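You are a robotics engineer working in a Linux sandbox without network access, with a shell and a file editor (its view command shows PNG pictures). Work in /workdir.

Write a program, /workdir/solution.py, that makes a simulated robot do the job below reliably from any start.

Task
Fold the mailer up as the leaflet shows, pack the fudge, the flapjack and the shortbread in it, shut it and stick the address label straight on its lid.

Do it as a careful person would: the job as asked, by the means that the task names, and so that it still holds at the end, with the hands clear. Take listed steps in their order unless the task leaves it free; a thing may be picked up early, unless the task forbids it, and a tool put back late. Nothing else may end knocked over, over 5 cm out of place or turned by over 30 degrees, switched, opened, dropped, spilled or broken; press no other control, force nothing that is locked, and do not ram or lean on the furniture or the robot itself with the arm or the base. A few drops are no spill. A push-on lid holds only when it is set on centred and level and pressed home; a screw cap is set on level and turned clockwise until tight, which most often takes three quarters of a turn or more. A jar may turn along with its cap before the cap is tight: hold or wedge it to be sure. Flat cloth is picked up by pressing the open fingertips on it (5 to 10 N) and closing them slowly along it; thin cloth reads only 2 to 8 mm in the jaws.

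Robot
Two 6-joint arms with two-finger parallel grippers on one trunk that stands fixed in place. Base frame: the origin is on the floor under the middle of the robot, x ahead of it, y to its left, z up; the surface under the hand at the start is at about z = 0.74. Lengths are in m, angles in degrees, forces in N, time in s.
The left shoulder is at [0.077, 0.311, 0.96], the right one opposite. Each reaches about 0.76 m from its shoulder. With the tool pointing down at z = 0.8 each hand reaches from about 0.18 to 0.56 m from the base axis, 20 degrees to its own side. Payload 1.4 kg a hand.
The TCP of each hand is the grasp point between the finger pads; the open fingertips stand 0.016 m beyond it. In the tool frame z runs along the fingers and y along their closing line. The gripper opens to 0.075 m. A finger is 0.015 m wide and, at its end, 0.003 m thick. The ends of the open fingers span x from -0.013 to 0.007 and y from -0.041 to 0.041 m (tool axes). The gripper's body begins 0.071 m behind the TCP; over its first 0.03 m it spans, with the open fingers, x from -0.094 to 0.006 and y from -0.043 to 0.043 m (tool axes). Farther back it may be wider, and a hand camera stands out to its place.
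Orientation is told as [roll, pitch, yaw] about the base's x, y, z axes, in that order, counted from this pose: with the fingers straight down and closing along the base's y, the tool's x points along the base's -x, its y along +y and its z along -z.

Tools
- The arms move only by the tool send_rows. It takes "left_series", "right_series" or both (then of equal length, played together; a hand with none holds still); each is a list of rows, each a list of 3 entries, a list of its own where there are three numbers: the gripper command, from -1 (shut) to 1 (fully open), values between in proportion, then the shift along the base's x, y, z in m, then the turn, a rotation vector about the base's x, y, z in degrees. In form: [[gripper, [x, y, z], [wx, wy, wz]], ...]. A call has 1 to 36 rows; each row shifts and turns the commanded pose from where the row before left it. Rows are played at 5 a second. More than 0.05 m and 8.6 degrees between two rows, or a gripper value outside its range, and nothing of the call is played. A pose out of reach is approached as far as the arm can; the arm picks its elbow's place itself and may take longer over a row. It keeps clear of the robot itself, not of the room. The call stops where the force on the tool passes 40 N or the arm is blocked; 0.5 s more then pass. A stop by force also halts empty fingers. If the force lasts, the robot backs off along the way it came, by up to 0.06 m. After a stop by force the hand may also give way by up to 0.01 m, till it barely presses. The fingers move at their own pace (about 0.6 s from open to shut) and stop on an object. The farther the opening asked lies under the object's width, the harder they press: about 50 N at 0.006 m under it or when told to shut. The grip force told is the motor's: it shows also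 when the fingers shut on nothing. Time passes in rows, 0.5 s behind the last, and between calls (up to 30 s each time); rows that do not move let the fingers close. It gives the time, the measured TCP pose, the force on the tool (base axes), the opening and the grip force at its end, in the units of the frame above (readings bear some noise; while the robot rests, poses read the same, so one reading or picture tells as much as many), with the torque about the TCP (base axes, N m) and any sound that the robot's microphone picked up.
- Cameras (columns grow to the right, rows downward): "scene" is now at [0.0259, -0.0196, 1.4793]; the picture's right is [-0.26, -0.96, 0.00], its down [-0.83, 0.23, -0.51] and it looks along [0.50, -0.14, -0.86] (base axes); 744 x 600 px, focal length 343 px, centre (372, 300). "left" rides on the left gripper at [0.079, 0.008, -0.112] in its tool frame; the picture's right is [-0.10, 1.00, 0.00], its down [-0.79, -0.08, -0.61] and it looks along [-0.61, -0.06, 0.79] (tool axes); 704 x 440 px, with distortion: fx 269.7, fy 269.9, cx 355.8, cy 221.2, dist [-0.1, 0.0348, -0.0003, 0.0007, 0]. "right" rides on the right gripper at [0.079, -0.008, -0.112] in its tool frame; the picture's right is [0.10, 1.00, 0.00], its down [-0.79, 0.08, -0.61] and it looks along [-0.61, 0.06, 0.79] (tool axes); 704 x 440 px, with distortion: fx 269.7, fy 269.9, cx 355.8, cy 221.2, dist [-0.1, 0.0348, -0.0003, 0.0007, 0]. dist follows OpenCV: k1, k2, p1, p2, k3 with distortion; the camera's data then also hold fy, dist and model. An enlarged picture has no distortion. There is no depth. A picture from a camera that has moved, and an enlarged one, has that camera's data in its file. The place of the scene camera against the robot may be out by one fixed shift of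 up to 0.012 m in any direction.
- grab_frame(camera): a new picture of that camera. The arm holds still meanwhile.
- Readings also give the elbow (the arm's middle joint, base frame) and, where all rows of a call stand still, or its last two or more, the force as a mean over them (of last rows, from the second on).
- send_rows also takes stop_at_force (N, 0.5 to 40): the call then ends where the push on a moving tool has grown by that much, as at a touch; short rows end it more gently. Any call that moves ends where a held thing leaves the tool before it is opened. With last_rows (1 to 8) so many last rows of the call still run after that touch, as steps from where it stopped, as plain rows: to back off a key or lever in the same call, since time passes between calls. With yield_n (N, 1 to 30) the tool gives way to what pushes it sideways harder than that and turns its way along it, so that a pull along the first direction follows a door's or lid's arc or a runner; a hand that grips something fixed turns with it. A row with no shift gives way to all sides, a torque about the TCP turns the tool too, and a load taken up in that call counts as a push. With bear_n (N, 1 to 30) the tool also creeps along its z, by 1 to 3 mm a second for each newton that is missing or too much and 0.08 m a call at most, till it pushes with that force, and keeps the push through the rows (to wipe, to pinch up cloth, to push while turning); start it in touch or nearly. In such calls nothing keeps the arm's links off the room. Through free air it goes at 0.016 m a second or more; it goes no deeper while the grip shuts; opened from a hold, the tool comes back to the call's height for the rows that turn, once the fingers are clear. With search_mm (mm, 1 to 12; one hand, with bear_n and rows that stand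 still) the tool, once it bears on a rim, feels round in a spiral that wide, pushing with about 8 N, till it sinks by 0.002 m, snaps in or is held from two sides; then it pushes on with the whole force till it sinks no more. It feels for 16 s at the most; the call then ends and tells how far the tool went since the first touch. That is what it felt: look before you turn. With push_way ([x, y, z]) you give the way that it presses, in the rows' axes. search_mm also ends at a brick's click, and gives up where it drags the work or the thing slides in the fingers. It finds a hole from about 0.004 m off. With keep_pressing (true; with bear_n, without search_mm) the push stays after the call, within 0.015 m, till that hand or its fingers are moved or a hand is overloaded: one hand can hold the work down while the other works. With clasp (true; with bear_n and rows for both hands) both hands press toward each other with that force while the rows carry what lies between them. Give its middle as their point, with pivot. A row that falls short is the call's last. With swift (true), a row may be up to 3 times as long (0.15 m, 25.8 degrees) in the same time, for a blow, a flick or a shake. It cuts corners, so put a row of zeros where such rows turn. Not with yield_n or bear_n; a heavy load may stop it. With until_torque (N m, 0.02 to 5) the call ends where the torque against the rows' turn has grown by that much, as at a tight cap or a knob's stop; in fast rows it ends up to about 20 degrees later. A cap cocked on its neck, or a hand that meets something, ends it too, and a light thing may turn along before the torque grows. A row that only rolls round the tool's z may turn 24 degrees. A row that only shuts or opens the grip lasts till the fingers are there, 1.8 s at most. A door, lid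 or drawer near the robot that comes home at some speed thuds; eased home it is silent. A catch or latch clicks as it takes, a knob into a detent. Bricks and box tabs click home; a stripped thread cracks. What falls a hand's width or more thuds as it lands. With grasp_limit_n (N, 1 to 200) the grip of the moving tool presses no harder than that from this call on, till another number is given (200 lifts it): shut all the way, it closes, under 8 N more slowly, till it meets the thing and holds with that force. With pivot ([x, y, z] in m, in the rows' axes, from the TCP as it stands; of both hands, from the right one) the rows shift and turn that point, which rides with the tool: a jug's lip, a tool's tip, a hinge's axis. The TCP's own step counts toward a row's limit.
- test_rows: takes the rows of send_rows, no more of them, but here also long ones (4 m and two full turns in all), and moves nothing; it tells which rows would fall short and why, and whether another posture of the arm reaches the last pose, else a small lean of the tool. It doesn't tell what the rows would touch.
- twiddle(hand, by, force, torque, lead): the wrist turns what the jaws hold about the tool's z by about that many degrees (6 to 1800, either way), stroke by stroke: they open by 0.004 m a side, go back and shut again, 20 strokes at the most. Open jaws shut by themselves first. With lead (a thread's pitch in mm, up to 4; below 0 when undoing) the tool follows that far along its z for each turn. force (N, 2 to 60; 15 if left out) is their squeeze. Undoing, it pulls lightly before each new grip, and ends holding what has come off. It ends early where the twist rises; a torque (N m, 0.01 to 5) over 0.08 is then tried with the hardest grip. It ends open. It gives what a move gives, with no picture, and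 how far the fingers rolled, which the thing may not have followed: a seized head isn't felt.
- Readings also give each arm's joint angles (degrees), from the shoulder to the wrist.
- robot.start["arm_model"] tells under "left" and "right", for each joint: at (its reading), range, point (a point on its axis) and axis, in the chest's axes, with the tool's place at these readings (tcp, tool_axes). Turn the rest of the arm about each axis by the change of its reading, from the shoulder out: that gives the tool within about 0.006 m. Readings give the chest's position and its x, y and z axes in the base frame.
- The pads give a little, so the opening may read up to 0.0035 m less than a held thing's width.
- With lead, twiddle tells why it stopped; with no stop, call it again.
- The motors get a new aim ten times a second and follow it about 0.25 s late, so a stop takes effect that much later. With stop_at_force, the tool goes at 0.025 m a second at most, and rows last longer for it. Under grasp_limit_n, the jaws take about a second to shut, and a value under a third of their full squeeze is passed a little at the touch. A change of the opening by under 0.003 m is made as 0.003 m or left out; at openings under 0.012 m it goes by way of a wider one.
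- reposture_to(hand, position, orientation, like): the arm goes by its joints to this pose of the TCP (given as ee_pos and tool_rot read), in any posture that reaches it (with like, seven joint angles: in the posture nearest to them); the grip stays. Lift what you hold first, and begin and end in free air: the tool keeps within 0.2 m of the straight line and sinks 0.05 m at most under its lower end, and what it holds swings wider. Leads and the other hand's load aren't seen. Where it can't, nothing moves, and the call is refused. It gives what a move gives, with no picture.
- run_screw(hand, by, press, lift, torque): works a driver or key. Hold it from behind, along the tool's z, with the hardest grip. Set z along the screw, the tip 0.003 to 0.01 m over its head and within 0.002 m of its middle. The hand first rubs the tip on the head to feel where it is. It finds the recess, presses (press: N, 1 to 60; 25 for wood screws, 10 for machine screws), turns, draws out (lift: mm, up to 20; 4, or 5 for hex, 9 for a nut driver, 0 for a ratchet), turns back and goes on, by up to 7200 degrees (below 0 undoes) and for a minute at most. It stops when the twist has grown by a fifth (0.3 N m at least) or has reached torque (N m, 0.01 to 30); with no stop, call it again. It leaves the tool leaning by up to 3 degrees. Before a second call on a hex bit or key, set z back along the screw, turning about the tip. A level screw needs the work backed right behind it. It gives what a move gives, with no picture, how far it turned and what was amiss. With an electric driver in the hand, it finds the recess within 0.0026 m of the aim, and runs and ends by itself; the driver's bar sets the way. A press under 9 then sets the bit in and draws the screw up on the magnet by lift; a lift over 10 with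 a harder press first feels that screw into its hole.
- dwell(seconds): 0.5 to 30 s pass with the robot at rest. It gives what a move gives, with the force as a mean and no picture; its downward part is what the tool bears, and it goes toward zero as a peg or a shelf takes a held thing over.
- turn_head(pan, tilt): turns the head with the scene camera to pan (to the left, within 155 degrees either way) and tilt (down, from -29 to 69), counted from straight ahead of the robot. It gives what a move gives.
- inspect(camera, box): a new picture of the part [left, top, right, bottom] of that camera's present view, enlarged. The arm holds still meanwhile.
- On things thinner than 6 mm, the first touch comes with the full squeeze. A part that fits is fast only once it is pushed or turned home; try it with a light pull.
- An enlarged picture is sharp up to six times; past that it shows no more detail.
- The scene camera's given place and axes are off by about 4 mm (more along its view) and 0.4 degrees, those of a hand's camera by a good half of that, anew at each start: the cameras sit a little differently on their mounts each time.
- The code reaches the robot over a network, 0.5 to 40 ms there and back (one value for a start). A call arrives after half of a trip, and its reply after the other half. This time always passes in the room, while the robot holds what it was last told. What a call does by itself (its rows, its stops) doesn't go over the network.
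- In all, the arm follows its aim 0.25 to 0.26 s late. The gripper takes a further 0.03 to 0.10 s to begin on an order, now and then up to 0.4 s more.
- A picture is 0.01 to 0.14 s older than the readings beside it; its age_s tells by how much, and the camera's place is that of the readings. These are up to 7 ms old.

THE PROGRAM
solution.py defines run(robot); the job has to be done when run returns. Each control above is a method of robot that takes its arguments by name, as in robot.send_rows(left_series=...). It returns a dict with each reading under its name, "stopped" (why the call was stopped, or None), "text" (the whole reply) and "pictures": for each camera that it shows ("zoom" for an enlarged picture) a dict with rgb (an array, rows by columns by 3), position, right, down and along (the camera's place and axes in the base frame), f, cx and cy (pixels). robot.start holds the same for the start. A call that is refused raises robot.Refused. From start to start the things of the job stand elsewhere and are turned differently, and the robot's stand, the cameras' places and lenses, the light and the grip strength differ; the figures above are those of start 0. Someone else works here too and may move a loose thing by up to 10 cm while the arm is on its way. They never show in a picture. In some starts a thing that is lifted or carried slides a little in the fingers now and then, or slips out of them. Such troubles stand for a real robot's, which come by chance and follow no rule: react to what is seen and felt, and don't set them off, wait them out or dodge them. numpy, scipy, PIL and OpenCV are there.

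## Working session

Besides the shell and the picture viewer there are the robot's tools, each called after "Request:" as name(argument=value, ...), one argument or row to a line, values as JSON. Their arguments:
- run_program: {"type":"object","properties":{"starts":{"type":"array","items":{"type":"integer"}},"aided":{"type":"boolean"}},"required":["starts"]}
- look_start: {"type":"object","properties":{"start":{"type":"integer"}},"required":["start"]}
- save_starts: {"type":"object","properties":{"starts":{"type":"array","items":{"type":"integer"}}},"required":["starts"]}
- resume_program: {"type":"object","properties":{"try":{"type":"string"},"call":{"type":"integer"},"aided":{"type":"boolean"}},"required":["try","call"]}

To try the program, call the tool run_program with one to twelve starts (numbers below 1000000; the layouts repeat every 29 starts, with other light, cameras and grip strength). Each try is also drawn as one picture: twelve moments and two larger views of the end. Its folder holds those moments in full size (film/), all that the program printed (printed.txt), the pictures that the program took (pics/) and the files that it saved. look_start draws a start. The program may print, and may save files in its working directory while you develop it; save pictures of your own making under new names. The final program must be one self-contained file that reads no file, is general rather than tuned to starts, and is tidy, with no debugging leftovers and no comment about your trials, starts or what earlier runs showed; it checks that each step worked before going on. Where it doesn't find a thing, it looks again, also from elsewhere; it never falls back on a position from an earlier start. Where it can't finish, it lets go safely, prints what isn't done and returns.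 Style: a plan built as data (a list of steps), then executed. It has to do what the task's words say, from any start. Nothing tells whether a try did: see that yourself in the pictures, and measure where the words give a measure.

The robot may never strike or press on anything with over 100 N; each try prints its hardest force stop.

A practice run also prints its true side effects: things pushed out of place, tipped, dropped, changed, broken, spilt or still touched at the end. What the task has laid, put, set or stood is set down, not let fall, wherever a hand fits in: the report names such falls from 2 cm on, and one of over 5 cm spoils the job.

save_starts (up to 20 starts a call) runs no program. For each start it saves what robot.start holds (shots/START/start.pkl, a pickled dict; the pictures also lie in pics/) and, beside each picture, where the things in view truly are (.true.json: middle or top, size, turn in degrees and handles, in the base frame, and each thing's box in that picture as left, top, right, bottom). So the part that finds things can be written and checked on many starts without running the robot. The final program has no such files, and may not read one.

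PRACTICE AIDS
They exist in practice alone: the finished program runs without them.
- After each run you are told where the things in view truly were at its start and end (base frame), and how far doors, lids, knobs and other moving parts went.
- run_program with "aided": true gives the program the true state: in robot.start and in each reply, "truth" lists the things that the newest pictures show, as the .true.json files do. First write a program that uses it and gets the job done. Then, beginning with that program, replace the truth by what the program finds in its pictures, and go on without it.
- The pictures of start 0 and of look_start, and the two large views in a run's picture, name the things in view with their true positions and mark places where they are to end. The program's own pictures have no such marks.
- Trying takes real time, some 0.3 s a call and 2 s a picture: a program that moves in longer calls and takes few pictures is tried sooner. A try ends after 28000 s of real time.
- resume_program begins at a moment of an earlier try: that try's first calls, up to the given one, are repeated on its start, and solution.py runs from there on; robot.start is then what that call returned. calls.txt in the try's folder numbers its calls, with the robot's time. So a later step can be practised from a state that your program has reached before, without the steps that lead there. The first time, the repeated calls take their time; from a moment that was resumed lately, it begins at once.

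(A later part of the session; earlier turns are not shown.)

```bash
cd /workdir && cat src/b_vis.py
```

```text
# ---------------------------------------------------------------- the mailer's shape
CARD = 3.0
TABLE = 740.0
FRONT, BACK = -61.3, 61.3


def mirrored(half):
    return half + [(-x, y) for x, y in reversed(half)]


def blank_panels():
    """name: (parent, hinge point, direction from the hinge outward, outline), all as the blank lies flat."""
    notch = [(10 * cos(a), -130 + 10 * sin(a)) for a in (0, 30, 60, 80)]
    corner = [(62.3 + 20 * cos(a), 292 + 20 * sin(a)) for a in (0, 30, 60, 90)]
    panels = {
        'base': (None, (0, 0), (0, 1), mirrored([(98.3, -61.3), (98.3, 61.3)])),
        'front': ('base', (0, -61.3), (0, -1), mirrored([(95, -61.3), (95, -130)] + notch)),
        'back': ('base', (0, 61.3), (0, 1), mirrored([(95, 61.3), (95, 131)])),
        'lid': ('back', (0, 131), (0, 1), mirrored([(86.8, 131), (86.8, 249.4)])),
        'flap': ('lid', (0, 249.4), (0, 1), mirrored([(82.3, 249.4)] + corner)),
    }
    ear = [(95, 128.5), (130.6, 124.5), (152.9, 112), (152.9, 67), (149.4, 63.5), (95, 63.5)]
    wing = [(86.8, 242.5), (146.8, 221), (146.8, 183.5), (134, 165), (121.6, 149.3), (106.7, 138), (94.3, 134), (86.8, 134)]
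    for side, s in (('R', 1), ('L', -1)):
        for name, parent, x, outline in (
                ('fear', 'front', 95, [(u, -v) for u, v in ear]), ('bear', 'back', 95, ear), ('wing', 'lid', 86.8, wing),
                ('outer', 'base', 98.3, [(98.3, -62.5), (167.3, -62.5), (167.3, 62.5), (98.3, 62.5)]),
                ('top', 'outer' + side, 167.3, [(167.3, -61), (174.2, -61), (174.2, 61), (167.3, 61)]),
                ('inner', 'top' + side, 174.2, [(174.2, -58.8), (241.5, -55.8), (241.5, 55.8), (174.2, 58.8)])):
            panels[name + side] = (parent, (s * x, 0), (s, 0), [(s * u, v) for u, v in outline])
    return panels


PANELS = blank_panels()
NAMES = list(PANELS)
FLAT = dict.fromkeys(NAMES[1:] + ['z', 'roll', 'pitch'], 0.)
SLOTS = [[(sx * x, sy * y) for x, y in ((89.4, 19.6), (94.3, 19.6), (94.3, 44.9), (89.4, 44.9))] for sx in (1, -1) for sy in (1, -1)]


def panel_masks():
    masks = np.zeros((len(NAMES), 700, 700), np.uint8)
    for mask, name in zip(masks, NAMES):
        cv2.fillPoly(mask, [np.int32((np.array(PANELS[name][3]) + 350) * 16)], 1, shift=4)
    return masks


MASKS = panel_masks()


def edge_samples(step=7.0):
    """Points on the cut edges and creases: panel, place on the flat blank, outward normal, and the crease's child panel (-1: cut)."""
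    rows = []
    for k, name in enumerate(NAMES):
        for hole, outline in enumerate([PANELS[name][3]] + (SLOTS if name == 'base' else [])):
            outline = np.array(outline, float)
            sense = np.sign(cv2.contourArea(np.float32(outline), True)) * (-1 if hole else 1)
            for a, b in zip(outline, np.roll(outline, -1, 0)):
                length = np.linalg.norm(b - a)
                normal = sense * V(b[1] - a[1], a[0] - b[0]) / length
                count = max(1, round(length / step))
                for u in (np.arange(count) + .5) / count:
                    p = a + u * (b - a)
                    x, y = np.int32(np.round(p + normal * 1.5 + 350))
                    joined = [j for j in np.flatnonzero(MASKS[:, y, x]) if j != k and not hole
                              and (PANELS[NAMES[j]][0] == name or PANELS[name][0] == NAMES[j])]
                    rows.append((k, *p, *normal, max(joined[0], k) if joined else -1))
    rows = np.array(rows)
    zero = np.zeros((len(rows), 1))
    return rows[:, 0].astype(int), np.c_[rows[:, 1:3], zero], np.c_[rows[:, 3:5], zero], rows[:, 5].astype(int)


EDGE_PANEL, EDGE_POINT, EDGE_NORMAL, EDGE_CREASE = edge_samples()


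def place_panels(box):
    """Rotation and shift of every panel in the base frame. A box is its place, its roll, its pitch on the front crease and its crease angles."""
    turn, pitch = spin(Z, box['yaw']) @ spin(Y, box['roll']), spin(X, box['pitch'])
    Rs, ts = [turn @ pitch], [V(box['x'], box['y'], TABLE + box['z']) + turn @ (Z * CARD / 2 + (Y - pitch @ Y) * FRONT)]
    for name in NAMES[1:]:
        parent, (hx, hy), (ox, oy), _ = PANELS[name]
        j, hinge, fold = NAMES.index(parent), V(hx, hy, 0), spin((oy, -ox, 0), box[name])
        Rs.append(Rs[j] @ fold)
        ts.append(ts[j] + Rs[j] @ (hinge - fold @ hinge))
    return np.array(Rs), np.array(ts)


def first_hit(Rs, ts, eye, rays):
    """Distance along each ray to the nearest panel, and that panel."""
    e = np.einsum('kji,kj->ki', Rs, eye - ts)[:, None]
    d = np.einsum('kji,nj->kni', Rs, rays)
    far = -e[..., 2] / np.where(abs(d[..., 2]) < 1e-6, 1e-6, d[..., 2])
    xy = np.clip(np.round(e[..., :2] + far[..., None] * d[..., :2] + 350), 0, 699).astype(int)
    far[(far < 0) | (MASKS[np.arange(len(Rs))[:, None], xy[..., 1], xy[..., 0]] == 0)] = np.inf
    return far.min(0), far.argmin(0)


# ---------------------------------------------------------------- pictures
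class View:
    """A picture with its camera; lengths in mm."""

    def __init__(self, pic):
        self.eye = np.array(pic['position']) * 1e3
        u, _, w = np.linalg.svd(np.array([pic['right'], pic['down'], pic['along']], float))
        self.R = u @ w
        self.f = V(pic['f'], pic.get('fy') or pic['f'])
        self.centre = V(pic['cx'], pic['cy']) - .5
        self.dist = pic['dist'] if pic.get('dist') is not None else [0] * 5
        self.rgb = np.asarray(pic['rgb'])
        c = np.log(cv2.GaussianBlur(np.float32(self.rgb), (0, 0), .7) + 6)
        self.light, self.warm = c @ np.float32([.35, .5, .15]), c[..., 0] - c[..., 2]

    def project(self, points, shift=np.zeros(6)):
        d = (points - self.eye - shift[:3]) @ (self.R @ Rw(shift[3:]).T).T
        z = np.maximum(d[..., 2], 1)
        x, y = np.clip(d[..., 0] / z, -5, 5), np.clip(d[..., 1] / z, -5, 5)
        k1, k2, p1, p2, k3 = self.dist
        r2 = x * x + y * y
        s = 1 + r2 * (k1 + r2 * (k2 + r2 * k3))
        return np.stack([x * s + 2 * p1 * x * y + p2 * (r2 + 2 * x * x), y * s + p1 * (r2 + 2 * y * y) + 2 * p2 * x * y], -1) * self.f + self.centre

    def move(self, shift):
        self.eye, self.R = self.eye + shift[:3], self.R @ Rw(shift[3:]).T

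    def inside(self, uv, margin=4):
        return (uv > margin).all(-1) & (uv < V(*self.rgb.shape[1::-1]) - margin - 1).all(-1)

    def sample(self, image, uv):
        uv = np.float32(uv).reshape(len(uv), -1, 2)
        return cv2.remap(image, uv[..., 0], uv[..., 1], cv2.INTER_LINEAR, borderMode=cv2.BORDER_REPLICATE)


def visible_edges(view, box):
    """The edge samples that the view can see: index, place on the panel, and what sort of mark each makes."""
    Rs, ts = place_panels(box)
    R, t = Rs[EDGE_PANEL], ts[EDGE_PANEL]
    p = np.einsum('nij,nj->ni', R, EDGE_POINT) + t
    out = np.einsum('nij,nj->ni', R, EDGE_NORMAL)
    ray = p - view.eye
    far = np.linalg.norm(ray, axis=1)
    ray /= far[:, None]
    across = np.cross(np.cross(R[:, :, 2], out), ray)
    across *= (np.sign((across * out).sum(1)) / np.linalg.norm(across, axis=1).clip(1e-6))[:, None]
    bend = np.array([0] + [abs(box[n]) for n in NAMES[1:]] + [999])[EDGE_CREASE]
    front = np.sign(-(ray * R[:, :, 2]).sum(1))
    lift = np.where(bend == 999, np.sign((across * R[:, :, 2]).sum(1)), front) * CARD / 2
    inner_far, inner = first_hit(Rs, ts, view.eye, ray - across * (2 / far)[:, None])
    outer_far, _ = first_hit(Rs, ts, view.eye, ray + across * (4 / far)[:, None])
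    good = (inner == EDGE_PANEL) & np.isfinite(inner_far) & (abs((ray * R[:, :, 2]).sum(1)) > .12) & view.inside(view.project(p))
    good &= (bend > 12) | (EDGE_CREASE == EDGE_PANEL)
    kind = np.where(bend <= 12, 2, np.isfinite(outer_far) * 1)
    return np.flatnonzero(good), (EDGE_POINT + lift[:, None] * Z)[good], across[good], kind[good]


def edge_evidence(view, uv, normal, kind, reach):
    """How much each place along each sample's normal looks like that sample's edge."""
    steps = np.arange(-reach - 8, reach + 9)
    along = np.c_[-normal[:, 1], normal[:, 0]]
    grid = uv[:, None, None] + steps[:, None] * normal[:, None, None] + V(-3, -1.5, 0, 1.5, 3)[:, None, None] * along[:, None, None]
    light, warm = (view.sample(image, grid).reshape(grid.shape[:3]).mean(1) for image in (view.light, view.warm))

    def mean(profile, a, b):
        return sum(profile[:, 8 + k:len(steps) - 8 + k] for k in range(a, b + 1)) / (b - a + 1)

    def soft(x):
        return x * x / (1 + x * x)

    sharp = abs(mean(light, 1, 2) - mean(light, -2, -1) - .3 * (mean(light, 4, 5) - mean(light, -5, -4)))
    tint = mean(warm, 1, 4) - mean(warm, -4, -1)
    groove = np.minimum(mean(light, 5, 7), mean(light, -7, -5)) - mean(light, -1, 1)
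    card = mean(warm, -6, -3)
    usual = np.median(card[:, reach][card[:, reach] > .25]) if (card[:, reach] > .25).any() else .5
    clear = (np.minimum(card, mean(warm, 5, 8)) > usual - .3) & (card < usual + .25)
    score = np.choose(kind[:, None], [.75 * soft(np.maximum(tint, 0) / .09) + .35 * soft(sharp / .08), .8 * soft(sharp / .07), .5 * soft(np.maximum(groove, 0) / .035)])
    raw = np.choose(kind[:, None], [np.maximum(tint, 0) / .09 + .5 * sharp / .08, sharp / .07, groove])
    peak = np.ones_like(score, bool)
    peak[:, 1:-1] = (raw[:, 1:-1] >= raw[:, :-2]) & (raw[:, 1:-1] >= raw[:, 2:])
    peak[:, [0, -1]] = False
    a, b, c = np.roll(raw, 1, 1), raw, np.roll(raw, -1, 1)
    place = steps[8:-8] + np.clip(.5 * (a - c) / np.minimum(a - 2 * b + c, -1e-9), -.5, .5)
    return score * clear * peak, place, clear[:, reach]


CAMERA = ('ex', 'ey', 'ez', 'wx', 'wy', 'wz')


def fit(view, box, slack, widths=(10, 6, 3, 1.5, 1.2)):
    """Pulls the model onto the picture's edges. slack: how far each free number may be off. Gives the box, the camera's shift, the share of edges found and each number's doubt."""
    keys, sigma = list(slack), V(*slack.values())
    x = np.zeros(len(keys))

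    def state(x):
        change = dict(zip(keys, x))
        return {k: v + change.get(k, 0) for k, v in box.items()}, V(*[change.get(k, 0) for k in CAMERA])

    def places(x, index, local):
        moved, shift = state(x)
        Rs, ts = place_panels(moved)
        return np.einsum('nij,nj->ni', Rs[EDGE_PANEL[index]], local) + ts[EDGE_PANEL[index]], shift

    for width in widths:
        moved, shift = state(x)
        seen = copy.copy(view)
        seen.move(shift)
        index, local, across, kind = visible_edges(seen, moved)
        if len(index) < 10:
            return moved, shift, 0., dict(slack)
        p, _ = places(x, index, local)
        uv = seen.project(p)
        tangent = seen.project(p + np.cross(across, p - seen.eye) / 300) - uv
        normal = np.c_[-tangent[:, 1], tangent[:, 0]] / np.linalg.norm(tangent, axis=1).clip(1e-9)[:, None]
        normal *= np.sign(((seen.project(p + across) - uv) * normal).sum(1))[:, None]
        score, place, clear = edge_evidence(view, uv, normal, kind, int(3 * width) + 2)
        J = np.array([((view.project(*places(x + e * .1, index, local)) - uv) * normal).sum(1) / .1 for e in np.eye(len(x))]).T
        dx = np.zeros(len(x))
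        for _ in range(8):
            w = score ** 2 * np.exp(-.5 * ((place - (J @ dx)[:, None]) / width) ** 2)
            total = w.sum(1)
            aim, trust = (w * place).sum(1) / (total + 1e-9), total / (total + .08)
            H = J.T @ (J * trust[:, None]) / (4 * width ** 2) + np.diag(sigma ** -2)
            dx = np.linalg.solve(H, J.T @ (trust * aim) / (4 * width ** 2) - x / sigma ** 2)
        x += dx
    return (*state(x), trust[clear].sum() / max(clear.sum(), 30), dict(zip(keys, np.sqrt(np.diag(np.linalg.inv(H))))))


def ranked(view, boxes, slack, widths):
    """Each of these boxes fitted, with its share of edges found; the best first."""
    return sorted((fit(view, box, slack, widths)[:3:2] for box in boxes), key=lambda each: -each[1])


def plan_view(view, image, height, step=4):
    """The picture as seen from straight above, at that height: the image, and the base-frame place of each cell."""
    places = np.stack(np.meshgrid(np.arange(60, 900, step), np.arange(-700, 700, step), [height], indexing='ij'), -1)[:, :, 0].astype(float)
    uv = view.project(places)
    return np.where(view.inside(uv, 0), view.sample(image, uv), 0), places


def search_blank(view):
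    """The place and turn at which the flat blank best covers the card-coloured part of the table."""
    warm, places = plan_view(view, view.warm, TABLE + CARD)
    wood = np.percentile(warm[(warm > .35) & (abs(places[..., 1]) < 450)], 70)
    card, table = (np.float32(np.exp(-((warm - level) / .12) ** 2)) for level in (wood - .27, wood))
    card, table = (cv2.copyMakeBorder(image, 90, 90, 90, 90, cv2.BORDER_CONSTANT) for image in (card, table))
    best = -np.inf, None
    for yaw in range(-141, -38, 3):
        shape = np.zeros((181, 181), np.float32)
        for *_, outline in PANELS.values():
            cv2.fillPoly(shape, [np.int32((np.array(outline) @ spin(Z, yaw)[:2, :2].T / 4 + 90)[:, ::-1] * 16)], 1, shift=4)
        rim = cv2.dilate(shape, np.ones((13, 13))) - shape
        score = cv2.matchTemplate(card - table, shape - 1.5 * rim, cv2.TM_CCORR)
        cell = np.unravel_index(score.argmax(), score.shape)
        if score[cell] > best[0]:
            best = score[cell], dict(x=places[cell][0], y=places[cell][1], yaw=float(yaw))
    return best[1]


# ---------------------------------------------------------------- the sweets and the label
SWEET = V(90, 48, 16)
BOARD = 8.0
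LABEL = V(90, 60, 0)
FEEDER = V(118, 120, 75)
# For each carton, the mix of log red, green and blue that sets it off from wood, card and white, and by how much.
TINTS = {'fudge': (V(1, -2, 1), .23), 'flapjack': (V(-.7, 1.7, -1), .19), 'shortbread': (V(-1, .7, .3), .37)}
Found = namedtuple('Found', 'middle way misfit')


class Plan:
    """Part of a picture as seen from straight above, at one height."""

    def __init__(self, view, centre, radius, height, step=1.5):
        steps = np.arange(-radius, radius, step)
        self.view, self.step = view, step
        self.places = np.stack(np.meshgrid(centre[0] + steps, centre[1] + steps, [height], indexing='ij'), -1)[:, :, 0]
        uv = view.project(self.places)
        self.seen = view.inside(uv, 1) & ((self.places - view.eye) @ view.R[2] > 20)
        self.logs = np.log(cv2.GaussianBlur(view.sample(np.float32(view.rgb), uv), (0, 0), 1) + 6)
        self.wood = self.seen & (self.logs @ V(1, 0, -1) > .3)

    def over_wood(self, mix):
        """By how much each cell exceeds the table's wood in that mix of log red, green and blue."""
        return (self.logs - (np.median(self.logs[self.wood], 0) if self.wood.any() else 0)) @ mix

    def blocks(self, mask, size):
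        """The patches of the mask that are outlined like a block of that size with its top at this height; the best first."""
        mask = cv2.morphologyEx(cv2.morphologyEx(np.uint8(mask & self.seen), cv2.MORPH_OPEN, np.ones((2, 2))), cv2.MORPH_CLOSE, np.ones((5, 5)))
        directions = np.array([(cos(a), sin(a)) for a in range(0, 360, 10)])
        A, yaws = np.c_[directions, np.ones(len(directions))], np.arange(0, 180, .5)
        reaches = np.array([abs(directions @ spin(Z, yaw)[:2, :2]) @ size[:2] / 2 for yaw in yaws]).T
        top, eye, found = self.places[0, 0, 2], self.view.eye, []
        for outline in cv2.findContours(mask, cv2.RETR_EXTERNAL, cv2.CHAIN_APPROX_NONE)[0]:
            if .55 < cv2.contourArea(cv2.convexHull(outline)) * self.step ** 2 / size[0] / size[1] < 2.5:
                points = self.places[outline[:, 0, 1], outline[:, 0, 0], :2]
                foot = (eye[:2] - points.mean(0)) * size[2] / (eye[2] - top + size[2])
                rest = ((points @ directions.T).max(0) - np.maximum(directions @ foot, 0))[:, None] - reaches
                x = np.linalg.lstsq(A, rest, rcond=None)[0]
                misfit = np.hypot(np.std(rest - A @ x, 0), (x[2] + 1) / 2)
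                k = misfit.argmin()
                found.append(Found(V(x[0, k], x[1, k], top - size[2] / 2), V(cos(yaws[k]), sin(yaws[k]), 0), misfit[k]))
        return sorted((each for each in found if each.misfit < 3.5), key=lambda each: each.misfit)


def find_sweet(view, name, centre, radius, floor):
    plan, (mix, contrast) = Plan(view, centre, radius, floor + SWEET[2]), TINTS[name]
    return next(iter(plan.blocks((plan.over_wood(mix) > contrast) & (plan.logs.max(-1) > np.log(50)), SWEET)), None)


def share_inside(view, name, frame):
    """How much of that sweet's top shows inside the mailer."""
    plan, (mix, contrast) = Plan(view, frame.origin, 190, TABLE + CARD + SWEET[2]), TINTS[name]
    inside = (abs((plan.places - frame.origin) @ frame.R)[..., :2] < (92, 62)).all(-1)
    return (inside & (plan.over_wood(mix) > contrast) & (plan.logs.max(-1) > np.log(35))).sum() * plan.step ** 2 / SWEET[0] / SWEET[1]


def label_cells(plan):
    """The white label with its print filled in; the feeder's thin bright bar is left out."""
    white = cv2.morphologyEx(np.uint8((plan.over_wood(V(-.5, 0, 1.5)) > .55) & (plan.over_wood(V(1, 0, 0)) > -.3)), cv2.MORPH_CLOSE, np.ones((5, 5)))
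    cv2.fillPoly(white, cv2.findContours(white, cv2.RETR_EXTERNAL, cv2.CHAIN_APPROX_NONE)[0], 1)
    return cv2.morphologyEx(white, cv2.MORPH_OPEN, cv2.getStructuringElement(cv2.MORPH_ELLIPSE, (9, 9))) > 0


def find_label(view, centre, radius, height):
    """The label, with its way pointing from the robot."""
    plan = Plan(view, centre, radius, height)
    for found in plan.blocks(label_cells(plan), LABEL):
        return found._replace(way=found.way * np.sign(found.way[0]))


def hanging_label(view, tip, R, droop):
    """For a label that hangs from a fingertip at that slope: how far aside its middle line runs, and by how much it is turned, in the axes R."""
    view, slope = copy.copy(view), spin(R[:, 0], -droop)
    view.eye, view.R = tip + (view.eye - tip) @ slope, view.R @ slope
    plan = Plan(view, tip, 110, tip[2], 1.2)
    x, y, _ = ((plan.places[label_cells(plan)] - tip) @ R).T
    near = (abs(x) < 60) & (y < 100)
    end = y[near].max() if near.any() else 0
    band = near & (end - 52 < y) & (y < end - 14)
    if .85 < band.sum() * plan.step ** 2 / 38 / LABEL[1] < 1.15:
        lean, aside = np.polyfit(y[band] - end + 68, x[band], 1)
        return aside, -atan(lean, 1)
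```

```bash
cd /workdir && cat src/dev.py; for f in sm lk lp lt lq lf; do echo "--- $f"; cat $f; done
```

```text
import json, pickle, base64, traceback, time
np.set_printoptions(precision=1, suppress=True, linewidth=220)
LOG = open('log.txt', 'a')
def log(*a): print(*a, file=LOG, flush=True)
TN={'front':'front wall','back':'back wall','lid':'lid','flap':'tuck flap'}
for S_,s_ in(('R','right'),('L','left')):
    for a_,b_ in(('fear','front ear'),('bear','back ear'),('wing','lid wing'),('outer','outer wall'),('top','wall top'),('inner','inner wall')): TN[a_+S_]=s_+' '+b_
TR={'mailer '+v:k for k,v in TN.items()}
class Spy:
    def __init__(s, robot, n=0): s.r, s.n, s.start, s.Refused, s.T, s.last, s.said = robot, n, robot.start, robot.Refused, {}, None, ''
    def __getattr__(s, name):
        def call(**k):
            r = s.last = getattr(s.r, name)(**k); s.n += 1
            s.seen = r.get('truth') or []
            for x in s.seen: s.T[x['name']] = x
            if 'clock' in r: s.clock = r['clock']
            if 'click' in r.get('text','') or 'thud' in r.get('text',''): log(s.n,'  SOUND',[l for l in r['text'].split('\n') if 'click' in l or 'thud' in l],[k for k in r if 'ound' in k or 'hear' in k])
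            if r.get('stopped'): log(s.n, '  STOP', r['stopped'][:70])
            return r
        return call
    def truth(s):
        o = []
        for x in s.seen:
            if x['name'] == 'mailer': o.append('M(%d %d %d|%g t%g)' % (*(np.array(x['centre']) * 1e3 - [0, 0, 741]).round(), x['yaw'], x['tilt']))
            elif x['name'] in TINTS and 'mailer' in s.T:
                m = s.T['mailer']; v = (np.array(x['centre']) - m['centre']) * 1e3 @ spin(Z, m['yaw'])
                if norm(v) < 150: o.append('%s(%.0f %.0f %.0f|%.0f t%g)' % (x['name'][:3], *v, (x['yaw'] - m['yaw']) % 180 - 90, x.get('tilt', 0)))
            elif x['name'] == 'address label': o.append('LAB(%d %d %d|%g t%g)' % (*(np.array(x['centre']) * 1e3).round(), x['yaw'], x['tilt']) + str(x.get('foot_top_z')))
            elif 'now' in x and abs(x['now']) > 1.5: o.append('%s=%.0f' % (TR.get(x['name'], x['name']), x['now']))
        d = {x['name']: x for x in s.seen}
        if 'mailer back wall' not in d and 'mailer lid' in d and 'mailer' in d and abs(d['mailer lid']['now']) < 8:
            m = d['mailer']; v = (np.array(d['mailer lid']['centre']) - m['centre']) * 1e3
            o.append('back~%.0f' % atan(v[2], v @ spin(Z, m['yaw']) @ Y - BACK))
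        return ' '.join(o)
def brief(b): return '(%.1f %.1f|%.1f) ' % (b['x'], b['y'], b['yaw']) + ' '.join('%s=%.0f' % (k, b[k]) for k in FLAT if abs(b[k]) > 1.5)
_fit = fit
def fit(view, box, slack, *a, **k):
    r = _fit(view, box, slack, *a, **k)
    if 'ex' not in slack and slack.get('yaw') != 8 and not QUIET: log('   fit', brief(r[0]), 'q%.2f' % r[2], ' '.join('%s~%.1f' % kv for kv in r[3].items() if kv[1] > 1.5))
    return r
class Dev(Job):
    quiet = False
    def move(s, paths, *a, **k):
        import sys
        f = sys._getframe(1); s.robot.r.tag = tag = '%s:%d' % (f.f_code.co_name, f.f_lineno)
        try: return Job.move(s, paths, *a, **k)
        finally:
            r = s.robot.last; M = s.frame.R if s.box else np.eye(3)
            extra = [l[:160] for l in r['text'].split('\n') if l and not l.startswith(('left_', 'right_', 'chest', 'head', 'stopped', 'clock', 'left joints', 'right joints'))]
            o = []
            for h in paths:
                a = s.arm[h]; m = -a.miss()
                o.append(f"{h[0]} {m[:3] @ M}{m[3:] @ M} F{(a.force @ M).round().astype(int)} w{a.width:.1f}/{r[h + '_grasp_force']:.0f}")
                if LAG: o.append('lag%s' % np.round(arm_shape(h, *a.told)[0] - arm_shape(h, *a.read)[0], 2).tolist() + str(arm_shape(h, *a.read)[0].round().astype(int)))
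            if tag.split(':')[0] not in ('park', 'calibrate') or extra or LAG: log(s.robot.n, '%.0fs' % r['clock'], tag, *o, *extra, s.robot.truth())
            if f.f_code.co_name in PEEK and s.box:
                cam = PEEK[f.f_code.co_name]
                if cam == 'scene': Job.zoom(s, s.frame.origin + s.frame.R @ V(0, 20, 40), 200)
                else: s.robot.grab_frame(camera=cam if cam in SIDE else list(paths)[0])
    def zoom(s, *a):
        v = Job.zoom(s, *a); log(s.robot.n, '  zoom', s.robot.truth()); return v
    def packed(s, name):
        v = share_inside(s.zoom(s.frame.origin, 190), name, s.frame); log('   inside', name, '%.2f' % v); return v > .3
    def label_in_jaws(s):
        r = Job.label_in_jaws(s); log('   in jaws', V(*r)); return r
    def wait(s, t): Job.wait(s, t); log(s.robot.n, 'wait', t, s.robot.truth())
    def calibrate(s):
        Job.calibrate(s)
        log('cal', *[(a.offsets, a.mount) for a in s.arm.values()], s.scene_shift, brief(s.box))
    def save(s, name):
        d = {k: v for k, v in s.__dict__.items() if k not in ('robot', 'arm', 'overview')}
        d['arm'] = {h: dict(a.__dict__, aim=tuple(a.aim)) for h, a in s.arm.items()}
        d['grips'] = {h: (p, tuple(a)) for h, (p, a) in s.grips.items()}
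        d['blocks'] = [tuple(b) for b in s.blocks]
        d['overview'] = {k: v for k, v in s.overview.items() if k != 'rgb'}
        pickle.dump((s.robot.n, d), open('state_%s.pkl' % name, 'wb')); log('== saved', name, 'at call', s.robot.n, '%.0fs' % s.robot.clock, s.robot.truth())
    def load(s, blob):
        s.robot.n, d = pickle.loads(base64.b64decode(blob))
        for h, a in d.pop('arm').items(): s.arm[h].__dict__.update(a, aim=Aim(*a['aim']))
        s.rolled = [h for h in SIDE if d['box']['outer' + 'LR'[SIDE[h] > 0]] > 80]
        s.__dict__.update(d); s.blocks = [Block(*b) for b in s.blocks]; s.box = dict(FLAT, **s.box); s.grips = {h: (p, Aim(*a)) for h, (p, a) in s.grips.items()}; s.overview['rgb'] = np.zeros((600, 744, 3), np.uint8)
LAG = QUIET = False
PEEK = {}
LAST = 99
for _n in ('find_sweet', 'find_label'):
    def _w(f, n):
        def g(*a):
            r = f(*a); log('   ', n, a[1] if n == 'find_sweet' else '', r and (r.middle, round(float(atan(r.way[1], r.way[0]))), round(float(r.misfit), 1))); return r
        return g
    globals()[_n] = _w(globals()[_n], _n)
def steps(g, first):
    for k, (what, step, *details) in enumerate(PLAN):
        if not first <= k <= LAST: continue
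        def spied(job, *d):
            try: step(job, *d)
            except Exception as e: log('!! step', k, what, [(f.name, f.lineno) for f in traceback.extract_tb(e.__traceback__)][1:], repr(e)[:200]); raise
        if not attempt(g, what, spied, *details): return log('GAVE UP at', k)
        g.save('%02d' % k)
def run(robot):
    g = DEV(Spy(robot))
    try:
        if STATE: g.load(STATE)
        main(g)
    except Exception:
        import sys; e = sys.exc_info(); log('EXC', [(f.name, f.lineno) for f in traceback.extract_tb(e[2])], repr(e[1])); print(repr(e[1]))
def main(g): steps(g, FIRST)
DEV = Dev
def _b(s):
    r = Job.bracketed(s); log('   bracketed %.0f %.0f' % r, 'ff', s.aim('right').force); return r
Dev.bracketed = _b
--- sm
#!/usr/bin/env python3
"""sm [RUN..]: one line for each step of these runs (default: the newest)"""
import sys,glob,re,os
ds=sorted(glob.glob('/workdir/runs/*'))
ds=[d for d in ds if any(os.path.basename(d).startswith(a) for a in sys.argv[1:])] or ds[-1:]
for d in ds:
    print('#',os.path.basename(d))
    for l in open(d+'/log.txt'):
        if re.match(r'==|!!|GAVE|EXC',l) or 'STOP' in l or 'out of reach' in l or 'thud' in l:
            l=re.sub(r'(fear[LR]|bear[LR]|outer[LR]|top[LR]|inner[LR]|wing[LR]|front|back)=(8[6-9]|9[0-4]) ?','',l.strip()); l=re.sub(r'back~\d*|saved |at call |\[0\.8\d*, 0\.8\d*\]','',l)
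            k=re.match(r'== (\d+)',l)
            if k and int(k.group(1))<18: l=re.sub(r'LAB\([^)]*\) ?','',l)
            if k and int(k.group(1)) not in(13,14,18): l=re.sub(r'(fud|fla|sho)\([^)]*\) ?','',l) if int(k.group(1)) not in (10,11,12) else l
            print(' ',l[:230])
--- lk
#!/bin/bash
# lk RUN regex-to-keep
W=${W:-230} /workdir/lf $1 | grep -E "$2"
--- lp
#!/bin/bash
d=$(ls -d /workdir/runs/$1* | tail -1)
sed -E 's/(fear|bear|outer|top|inner|wing)[LR]=-?[0-9]+ ?//g; s/(front|back|lid|flap)[=~]-?[0-9]+ ?//g; s/LAB\([^)]*\)\[[^]]*\] ?//; s/stops so far[^N]*N //; s/\[ +/[/g; s/  +/ /g; s/ t0\)/)/g; s/\]\[[^]]*\] F/] F/' $d/log.txt | grep -v -E 'settle|fit|zoom' | grep -E "${2:-.}" | cut -c1-${W:-170}
--- lt
#!/bin/bash
# lt RUN: the closing steps only
/workdir/lf $1 | awk -v a="== saved ${2:-18}" 'NR==2&&!/cal|fit \(.*\) q/{f=1} index($0,a){f=1} /== saved 19/{print;f=0} f' | sed -E 's/(top|inner)[LR]=[0-9]+ ?//g; s/M\([^)]*\)//; s/\]\[[^]]*\] F/] F/' | cut -c1-130
--- lq
#!/bin/bash
# lq [run] [regex to drop]: compact log
d=/workdir/runs/$1; [ -d $d ] || d=$(ls -d /workdir/runs/$1* | tail -1); echo $d
sed -E 's/LAB\([^)]*\)\[[^]]*\] ?//; s/(fear[LR]|bear[LR]|outer[LR]|top[LR]|inner[LR])=(87|88|89|90|91|92|93) ?//g; s/stops so far[^N]*N //; s/\[ +/[/g; s/  +/ /g; s/\. / /g; s/\.\]/]/g; s/ t0\)/)/' $d/log.txt | grep -v -E "settle|zoom|SOUND|${2:-zzz}" | cut -c1-${W:-190}
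--- lf
#!/bin/bash
W=${W:-260} /workdir/lq $1 "$2" | sed -E 's/(fud|fla|sho)\([^)]*\) ?//g; s/(wing[LR]|front|back)[=~](8[6-9]|9[0-2]) ?//g; s/ w0.0\/(39|40)//g'
```

```bash
cd /workdir && ./lf 087_start10 | head -90
```

```text
/workdir/runs/087_start10
 fit (348.2 21.7|-94.1) q0.69 x~1.7 y~2.5
cal (array([1.3, -0.2, 0.5, -1.8, -1.9, 2.1]), array([-2.2, 3.1, -3.1, -0.1, -0 , -0.1])) (array([-0.4, -0.3, 0.6, -2.6, 1.3, -0.9]), array([0.3, 0.5, -4.5, -0.1, -0 , -0 ])) [12.3 3.3 -4.8 0.3 0.3 0.5] (360.3 27.6|-93.6) 
22 26s stand_aside:753 l [-0.4 -3.4 0.6][-0.3 0.5 -0.2] F[7 -3 -6] w0.0/45 r [-2.7 0.4 0.4][0.2 -0.3 -0.2] F[-4 -4 -4] w0.0/45 M(353 26 0|-94) 
 find_sweet fudge (array([331.1, 337.4, 756 ]), 91, 1.2)
 find_sweet fudge (array([330.3, 336.3, 756 ]), 88, 0.5)
 find_sweet flapjack (array([416.8, 338.4, 756 ]), 92, 1.4)
 find_sweet flapjack (array([416.9, 338 , 756 ]), 92, 0.9)
 find_sweet shortbread (array([504.5, 340.3, 756 ]), 95, 1.9)
 find_sweet shortbread (array([504.1, 340.2, 756 ]), 94, 0.9)
 find_label (array([343.8, -321.8, 815 ]), -16, 0.9)
 find_label (array([344.3, -322 , 815 ]), -16, 0.8)
== saved 00 at call 31 28s M(353 26 0|-94) 
 fit (360.4 27.7|-93.6) q0.69 
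34 32s drag:953 l [-1.4 4.3 3.5][0.1 -0.1 0.2] F[-1 0 3] w74.7/0 M(353 26 0|-94) 
35 35s drag:954 l [-15.9 -13.3 0.8][-2.1 3.2 0.3] F[-6 -12 15] w74.3/0 M(373 14 0|-94) 
36 36s drag:955 l [-3.8 0.4 -2.4][0 0.3 0 ] F[0 0 -2] w74.7/0 M(374 13 0|-94) 
 fit (380.9 15.1|-93.7) q0.69 
40 43s hover_over_front:970 l [0.2 1.8 2.6][0.2 0.2 0.4] F[-2 -2 2] w74.7/0 M(374 13 0|-94) 
 fit (381.1 15.1|-93.7) q0.69 
 fit (380.5 11.2|-93.8) front=3 q0.52 
 fit (380.5 11.2|-93.8) front=3 q0.52 
 fit (380.6 11.2|-93.7) front=4 q0.52 
 fit (380.7 10.9|-93.6) front=26 q0.42 front~2.3
 fit (380.4 10.9|-93.5) front=31 q0.41 front~1.6
43 44s tip_front:984 l [-0.4 1.7 5 ][0.4 0.1 0.2] F[0 1 3] w74.7/0 M(374 13 0|-94) 
45 47s tip_front:986 l [-0.6 -2 0.1][-0.8 -0.2 0.8] F[-2 3 19] w74.3/0 M(374 13 1|-94) 
46 49s tip_front:987 l [-0.5 -4.5 -0.2][-0.9 -0.2 0.8] F[-1 0 20] w63.9/9 M(371 14 1|-94) 
47 52s tip_front:990 l [-3 -0.5 -2.7][-0.3 0.5 0.2] F[-1 -1 18] w45.3/0 M(369 14 1|-93) 
48 54s tip_front:996 l [-1 -0.7 -3 ][-0.6 -0.1 -0.3] F[0 0 -1] w75.0/0 M(369 14 1|-93) 
 fit (376.6 11.4|-93.1) front=3 q0.50 
 fit (376.5 11.4|-93.1) front=3 q0.50 
 fit (376.6 11.4|-93.1) front=4 q0.50 
 fit (377.0 11.1|-93.2) front=33 q0.39 front~1.5
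 fit (376.7 11.1|-93.1) front=35 q0.39 
50 56s tip_front:984 l [-1.2 1.1 3.6][-0 -0.4 -0.2] F[1 3 4] w75.0/0 M(369 14 1|-93) 
52 58s tip_front:986 l [-2.1 -0.8 0.4][-1.2 -0.4 1.8] F[-2 4 19] w74.5/0 M(369 14 1|-93) 
53 60s tip_front:987 l [-0.5 -5.1 0 ][-1.6 -0.7 1.5] F[-1 -1 22] w61.2/9 M(367 14 1|-93) 
54 63s tip_front:990 l [-3 -2.4 -2.5][-0.1 1 0.3] F[1 -2 15] w42.8/0 M(366 14 1|-93) 
55 65s tip_front:996 l [2.7 -0.3 -1.5][-0 -0.1 0.2] F[0 2 -1] w74.5/0 M(366 14 1|-93) 
 fit (372.9 11.4|-92.6) front=4 q0.51 
 fit (372.9 11.4|-92.6) front=4 q0.51 
 fit (372.9 11.4|-92.7) front=4 q0.51 
 fit (373.1 11.1|-92.6) front=31 q0.41 front~2.1
 fit (372.8 11.1|-92.5) front=33 q0.40 front~1.6
57 67s tip_front:984 l [0.8 -0.5 3.4][-0 -0.1 -0.3] F[2 3 0] w74.5/0 M(366 14 1|-93) 
59 69s tip_front:986 l [-3.1 -1 0 ][-0.8 -0.1 1.6] F[-1 2 21] w74.3/0 M(366 15 1|-93) 
60 71s tip_front:987 l [-2.3 -2.9 -0.1][-0.9 -0.1 1.4] F[-2 -2 23] w65.1/10 M(364 15 1|-93) 
61 74s tip_front:990 l [-5 -4.1 -0.5][-0.2 1 0.8] F[0 -4 19] w64.9/9 M(364 15 1|-93) front=13
62 77s tip_front:990 l [-4.9 1.4 -3.5][0.2 1.2 0.2] F[0 0 17] w44.6/0 M(362 15 1|-92) 
63 79s tip_front:996 l [-0.3 -0.9 -1.6][-0.2 -0.1 0.3] F[0 1 -1] w74.7/0 M(362 15 1|-92) 
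 fit (369.1 12.2|-92.1) front=4 q0.52 
 fit (369.0 12.1|-92.1) front=3 q0.52 
 fit (369.1 12.2|-92.1) front=4 q0.52 
 fit (369.2 11.8|-92.0) front=32 q0.41 front~1.8
 fit (368.9 11.9|-92.0) front=34 q0.41 
65 81s tip_front:984 l [0.5 1.7 4.7][0 -0.3 -0.1] F[2 1 3] w74.7/0 M(362 15 1|-92) 
69 STOP stopped in row 4 (left hand): the force on the tool passed its limit a
69 85s tip_front:986 l [-1.7 -2.3 -1.5][-0.5 0.3 0.1] F[-1 0 2] w74.7/0 M(362 15 1|-92) 
!! step 1 raise the front wall [('raise_front', 1006), ('tip_front', 986), ('move', 1741), ('move', 666)] Trouble('the arm was stopped: stopped in row 4 (left hand): the force on the tool passed its limit at 40 N (the readings are from after the stop); the com
70 86s withdraw:764 l [-0 -0 -0.1][0 0 0] F[-2 0 0] w74.7/0 M(362 15 1|-92) 
71 88s withdraw:764 l [-1.7 -1.1 -3.6][0.1 0.5 0.2] F[2 0 -2] w74.7/0 M(362 15 1|-92) 
72 90s withdraw:764 l [-0.9 -1 -5 ][0.2 0.2 0 ] F[0 -1 -2] w74.7/0 M(362 15 1|-92) 
73 92s park:738 l [1.2 -1.5 -1.6][0.2 -0.1 -0.1] F[3 -7 -4] w41.6/0 M(362 15 1|-92) 
75 93s park:738 r [-0.9 -0.7 -0.2][-0 0.1 0.3] F[0 -2 0] w0.0/45 M(362 15 1|-92) 
 fit (369.3 16.9|-92.1) q0.69 bearL~1.8 bearR~1.9
 fit (369.3 16.9|-92.1) q0.69 bearL~1.8 bearR~1.9
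 fit (369.1 16.9|-92.1) q0.69 bearL~1.8 bearR~1.9
 fit (369.0 16.9|-92.1) front=2 q0.69 bearL~1.8 bearR~1.9
 fit (369.1 17.0|-92.2) front=42 q0.56 front~2.2 bearL~1.8 bearR~1.9
 fit (369.2 16.9|-92.1) front=65 q0.64 front~6.0 bearL~1.8 bearR~1.9
 fit (369.1 16.8|-92.1) front=2 q0.69 
80 99s drag:953 l [1.4 3.2 0.9][0.3 0.1 0.2] F[-3 -4 3] w75.0/0 M(362 15 1|-92) 
81 101s drag:954 l [-9.5 -9.9 0.2][-1.6 2.3 0.1] F[-2 -9 18] w74.3/0 M(376 9 0|-92) 
82 103s drag:955 l [0.6 0.4 -3.2][-0.2 0.4 0 ] F[0 0 -2] w75.0/0 M(376 9 0|-92) 
83 106s park:738 l [0.6 -1.2 -1.5][-0.1 -0.2 0 ] F[-1 2 0] w32.9/0 M(376 9 0|-92) 
 fit (383.2 10.6|-92.1) front=2 q0.69 
86 109s hover_over_front:970 l [-1.2 0.8 0.8][0.3 0.2 0.3] F[0 1 0] w75.0/0 M(376 9 0|-92) 
 fit (383.3 10.5|-92.1) front=2 q0.69 
 fit (383.2 6.3|-92.1) front=3 q0.53 
 fit (383.2 6.3|-92.1) front=3 q0.53 
 fit (383.3 6.4|-92.1) front=4 q0.53 
 fit (383.3 6.0|-91.9) front=28 q0.42 front~1.8
 fit (383.0 6.0|-91.9) front=31 q0.42 
89 111s tip_front:984 l [-1.9 2.6 0.7][0.2 0.2 0.2] F[1 0 2] w75.0/0 M(376 9 0|-92) 
91 114s tip_front:986 l [0.3 -3.2 0.3][-1 -0.5 0.7] F[-2 2 22] w74.5/0 M(376 9 1|-92) 
92 STOP stopped in row 6 (left hand): the force on the tool passed its limit a
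92 115s tip_front:987 l [-2.3 -3 -2 ][-0.7 0.5 0.1] F[-1 0 0] w61.4/0 M(377 8 1|-92) 
!! step 1 raise the front wall [('raise_front', 1006), ('tip_front', 987), ('move', 1741), ('move', 666)] Trouble('the arm was stopped: stopped in row 6 (left hand): the force on the tool passed its limit at 40 N (the readings are from after the stop); the com
93 117s withdraw:764 l [-1.9 -2.6 -1.8][-0.7 0.5 -0.1] F[-1 1 0] w75.0/0 M(377 8 0|-92) 
```

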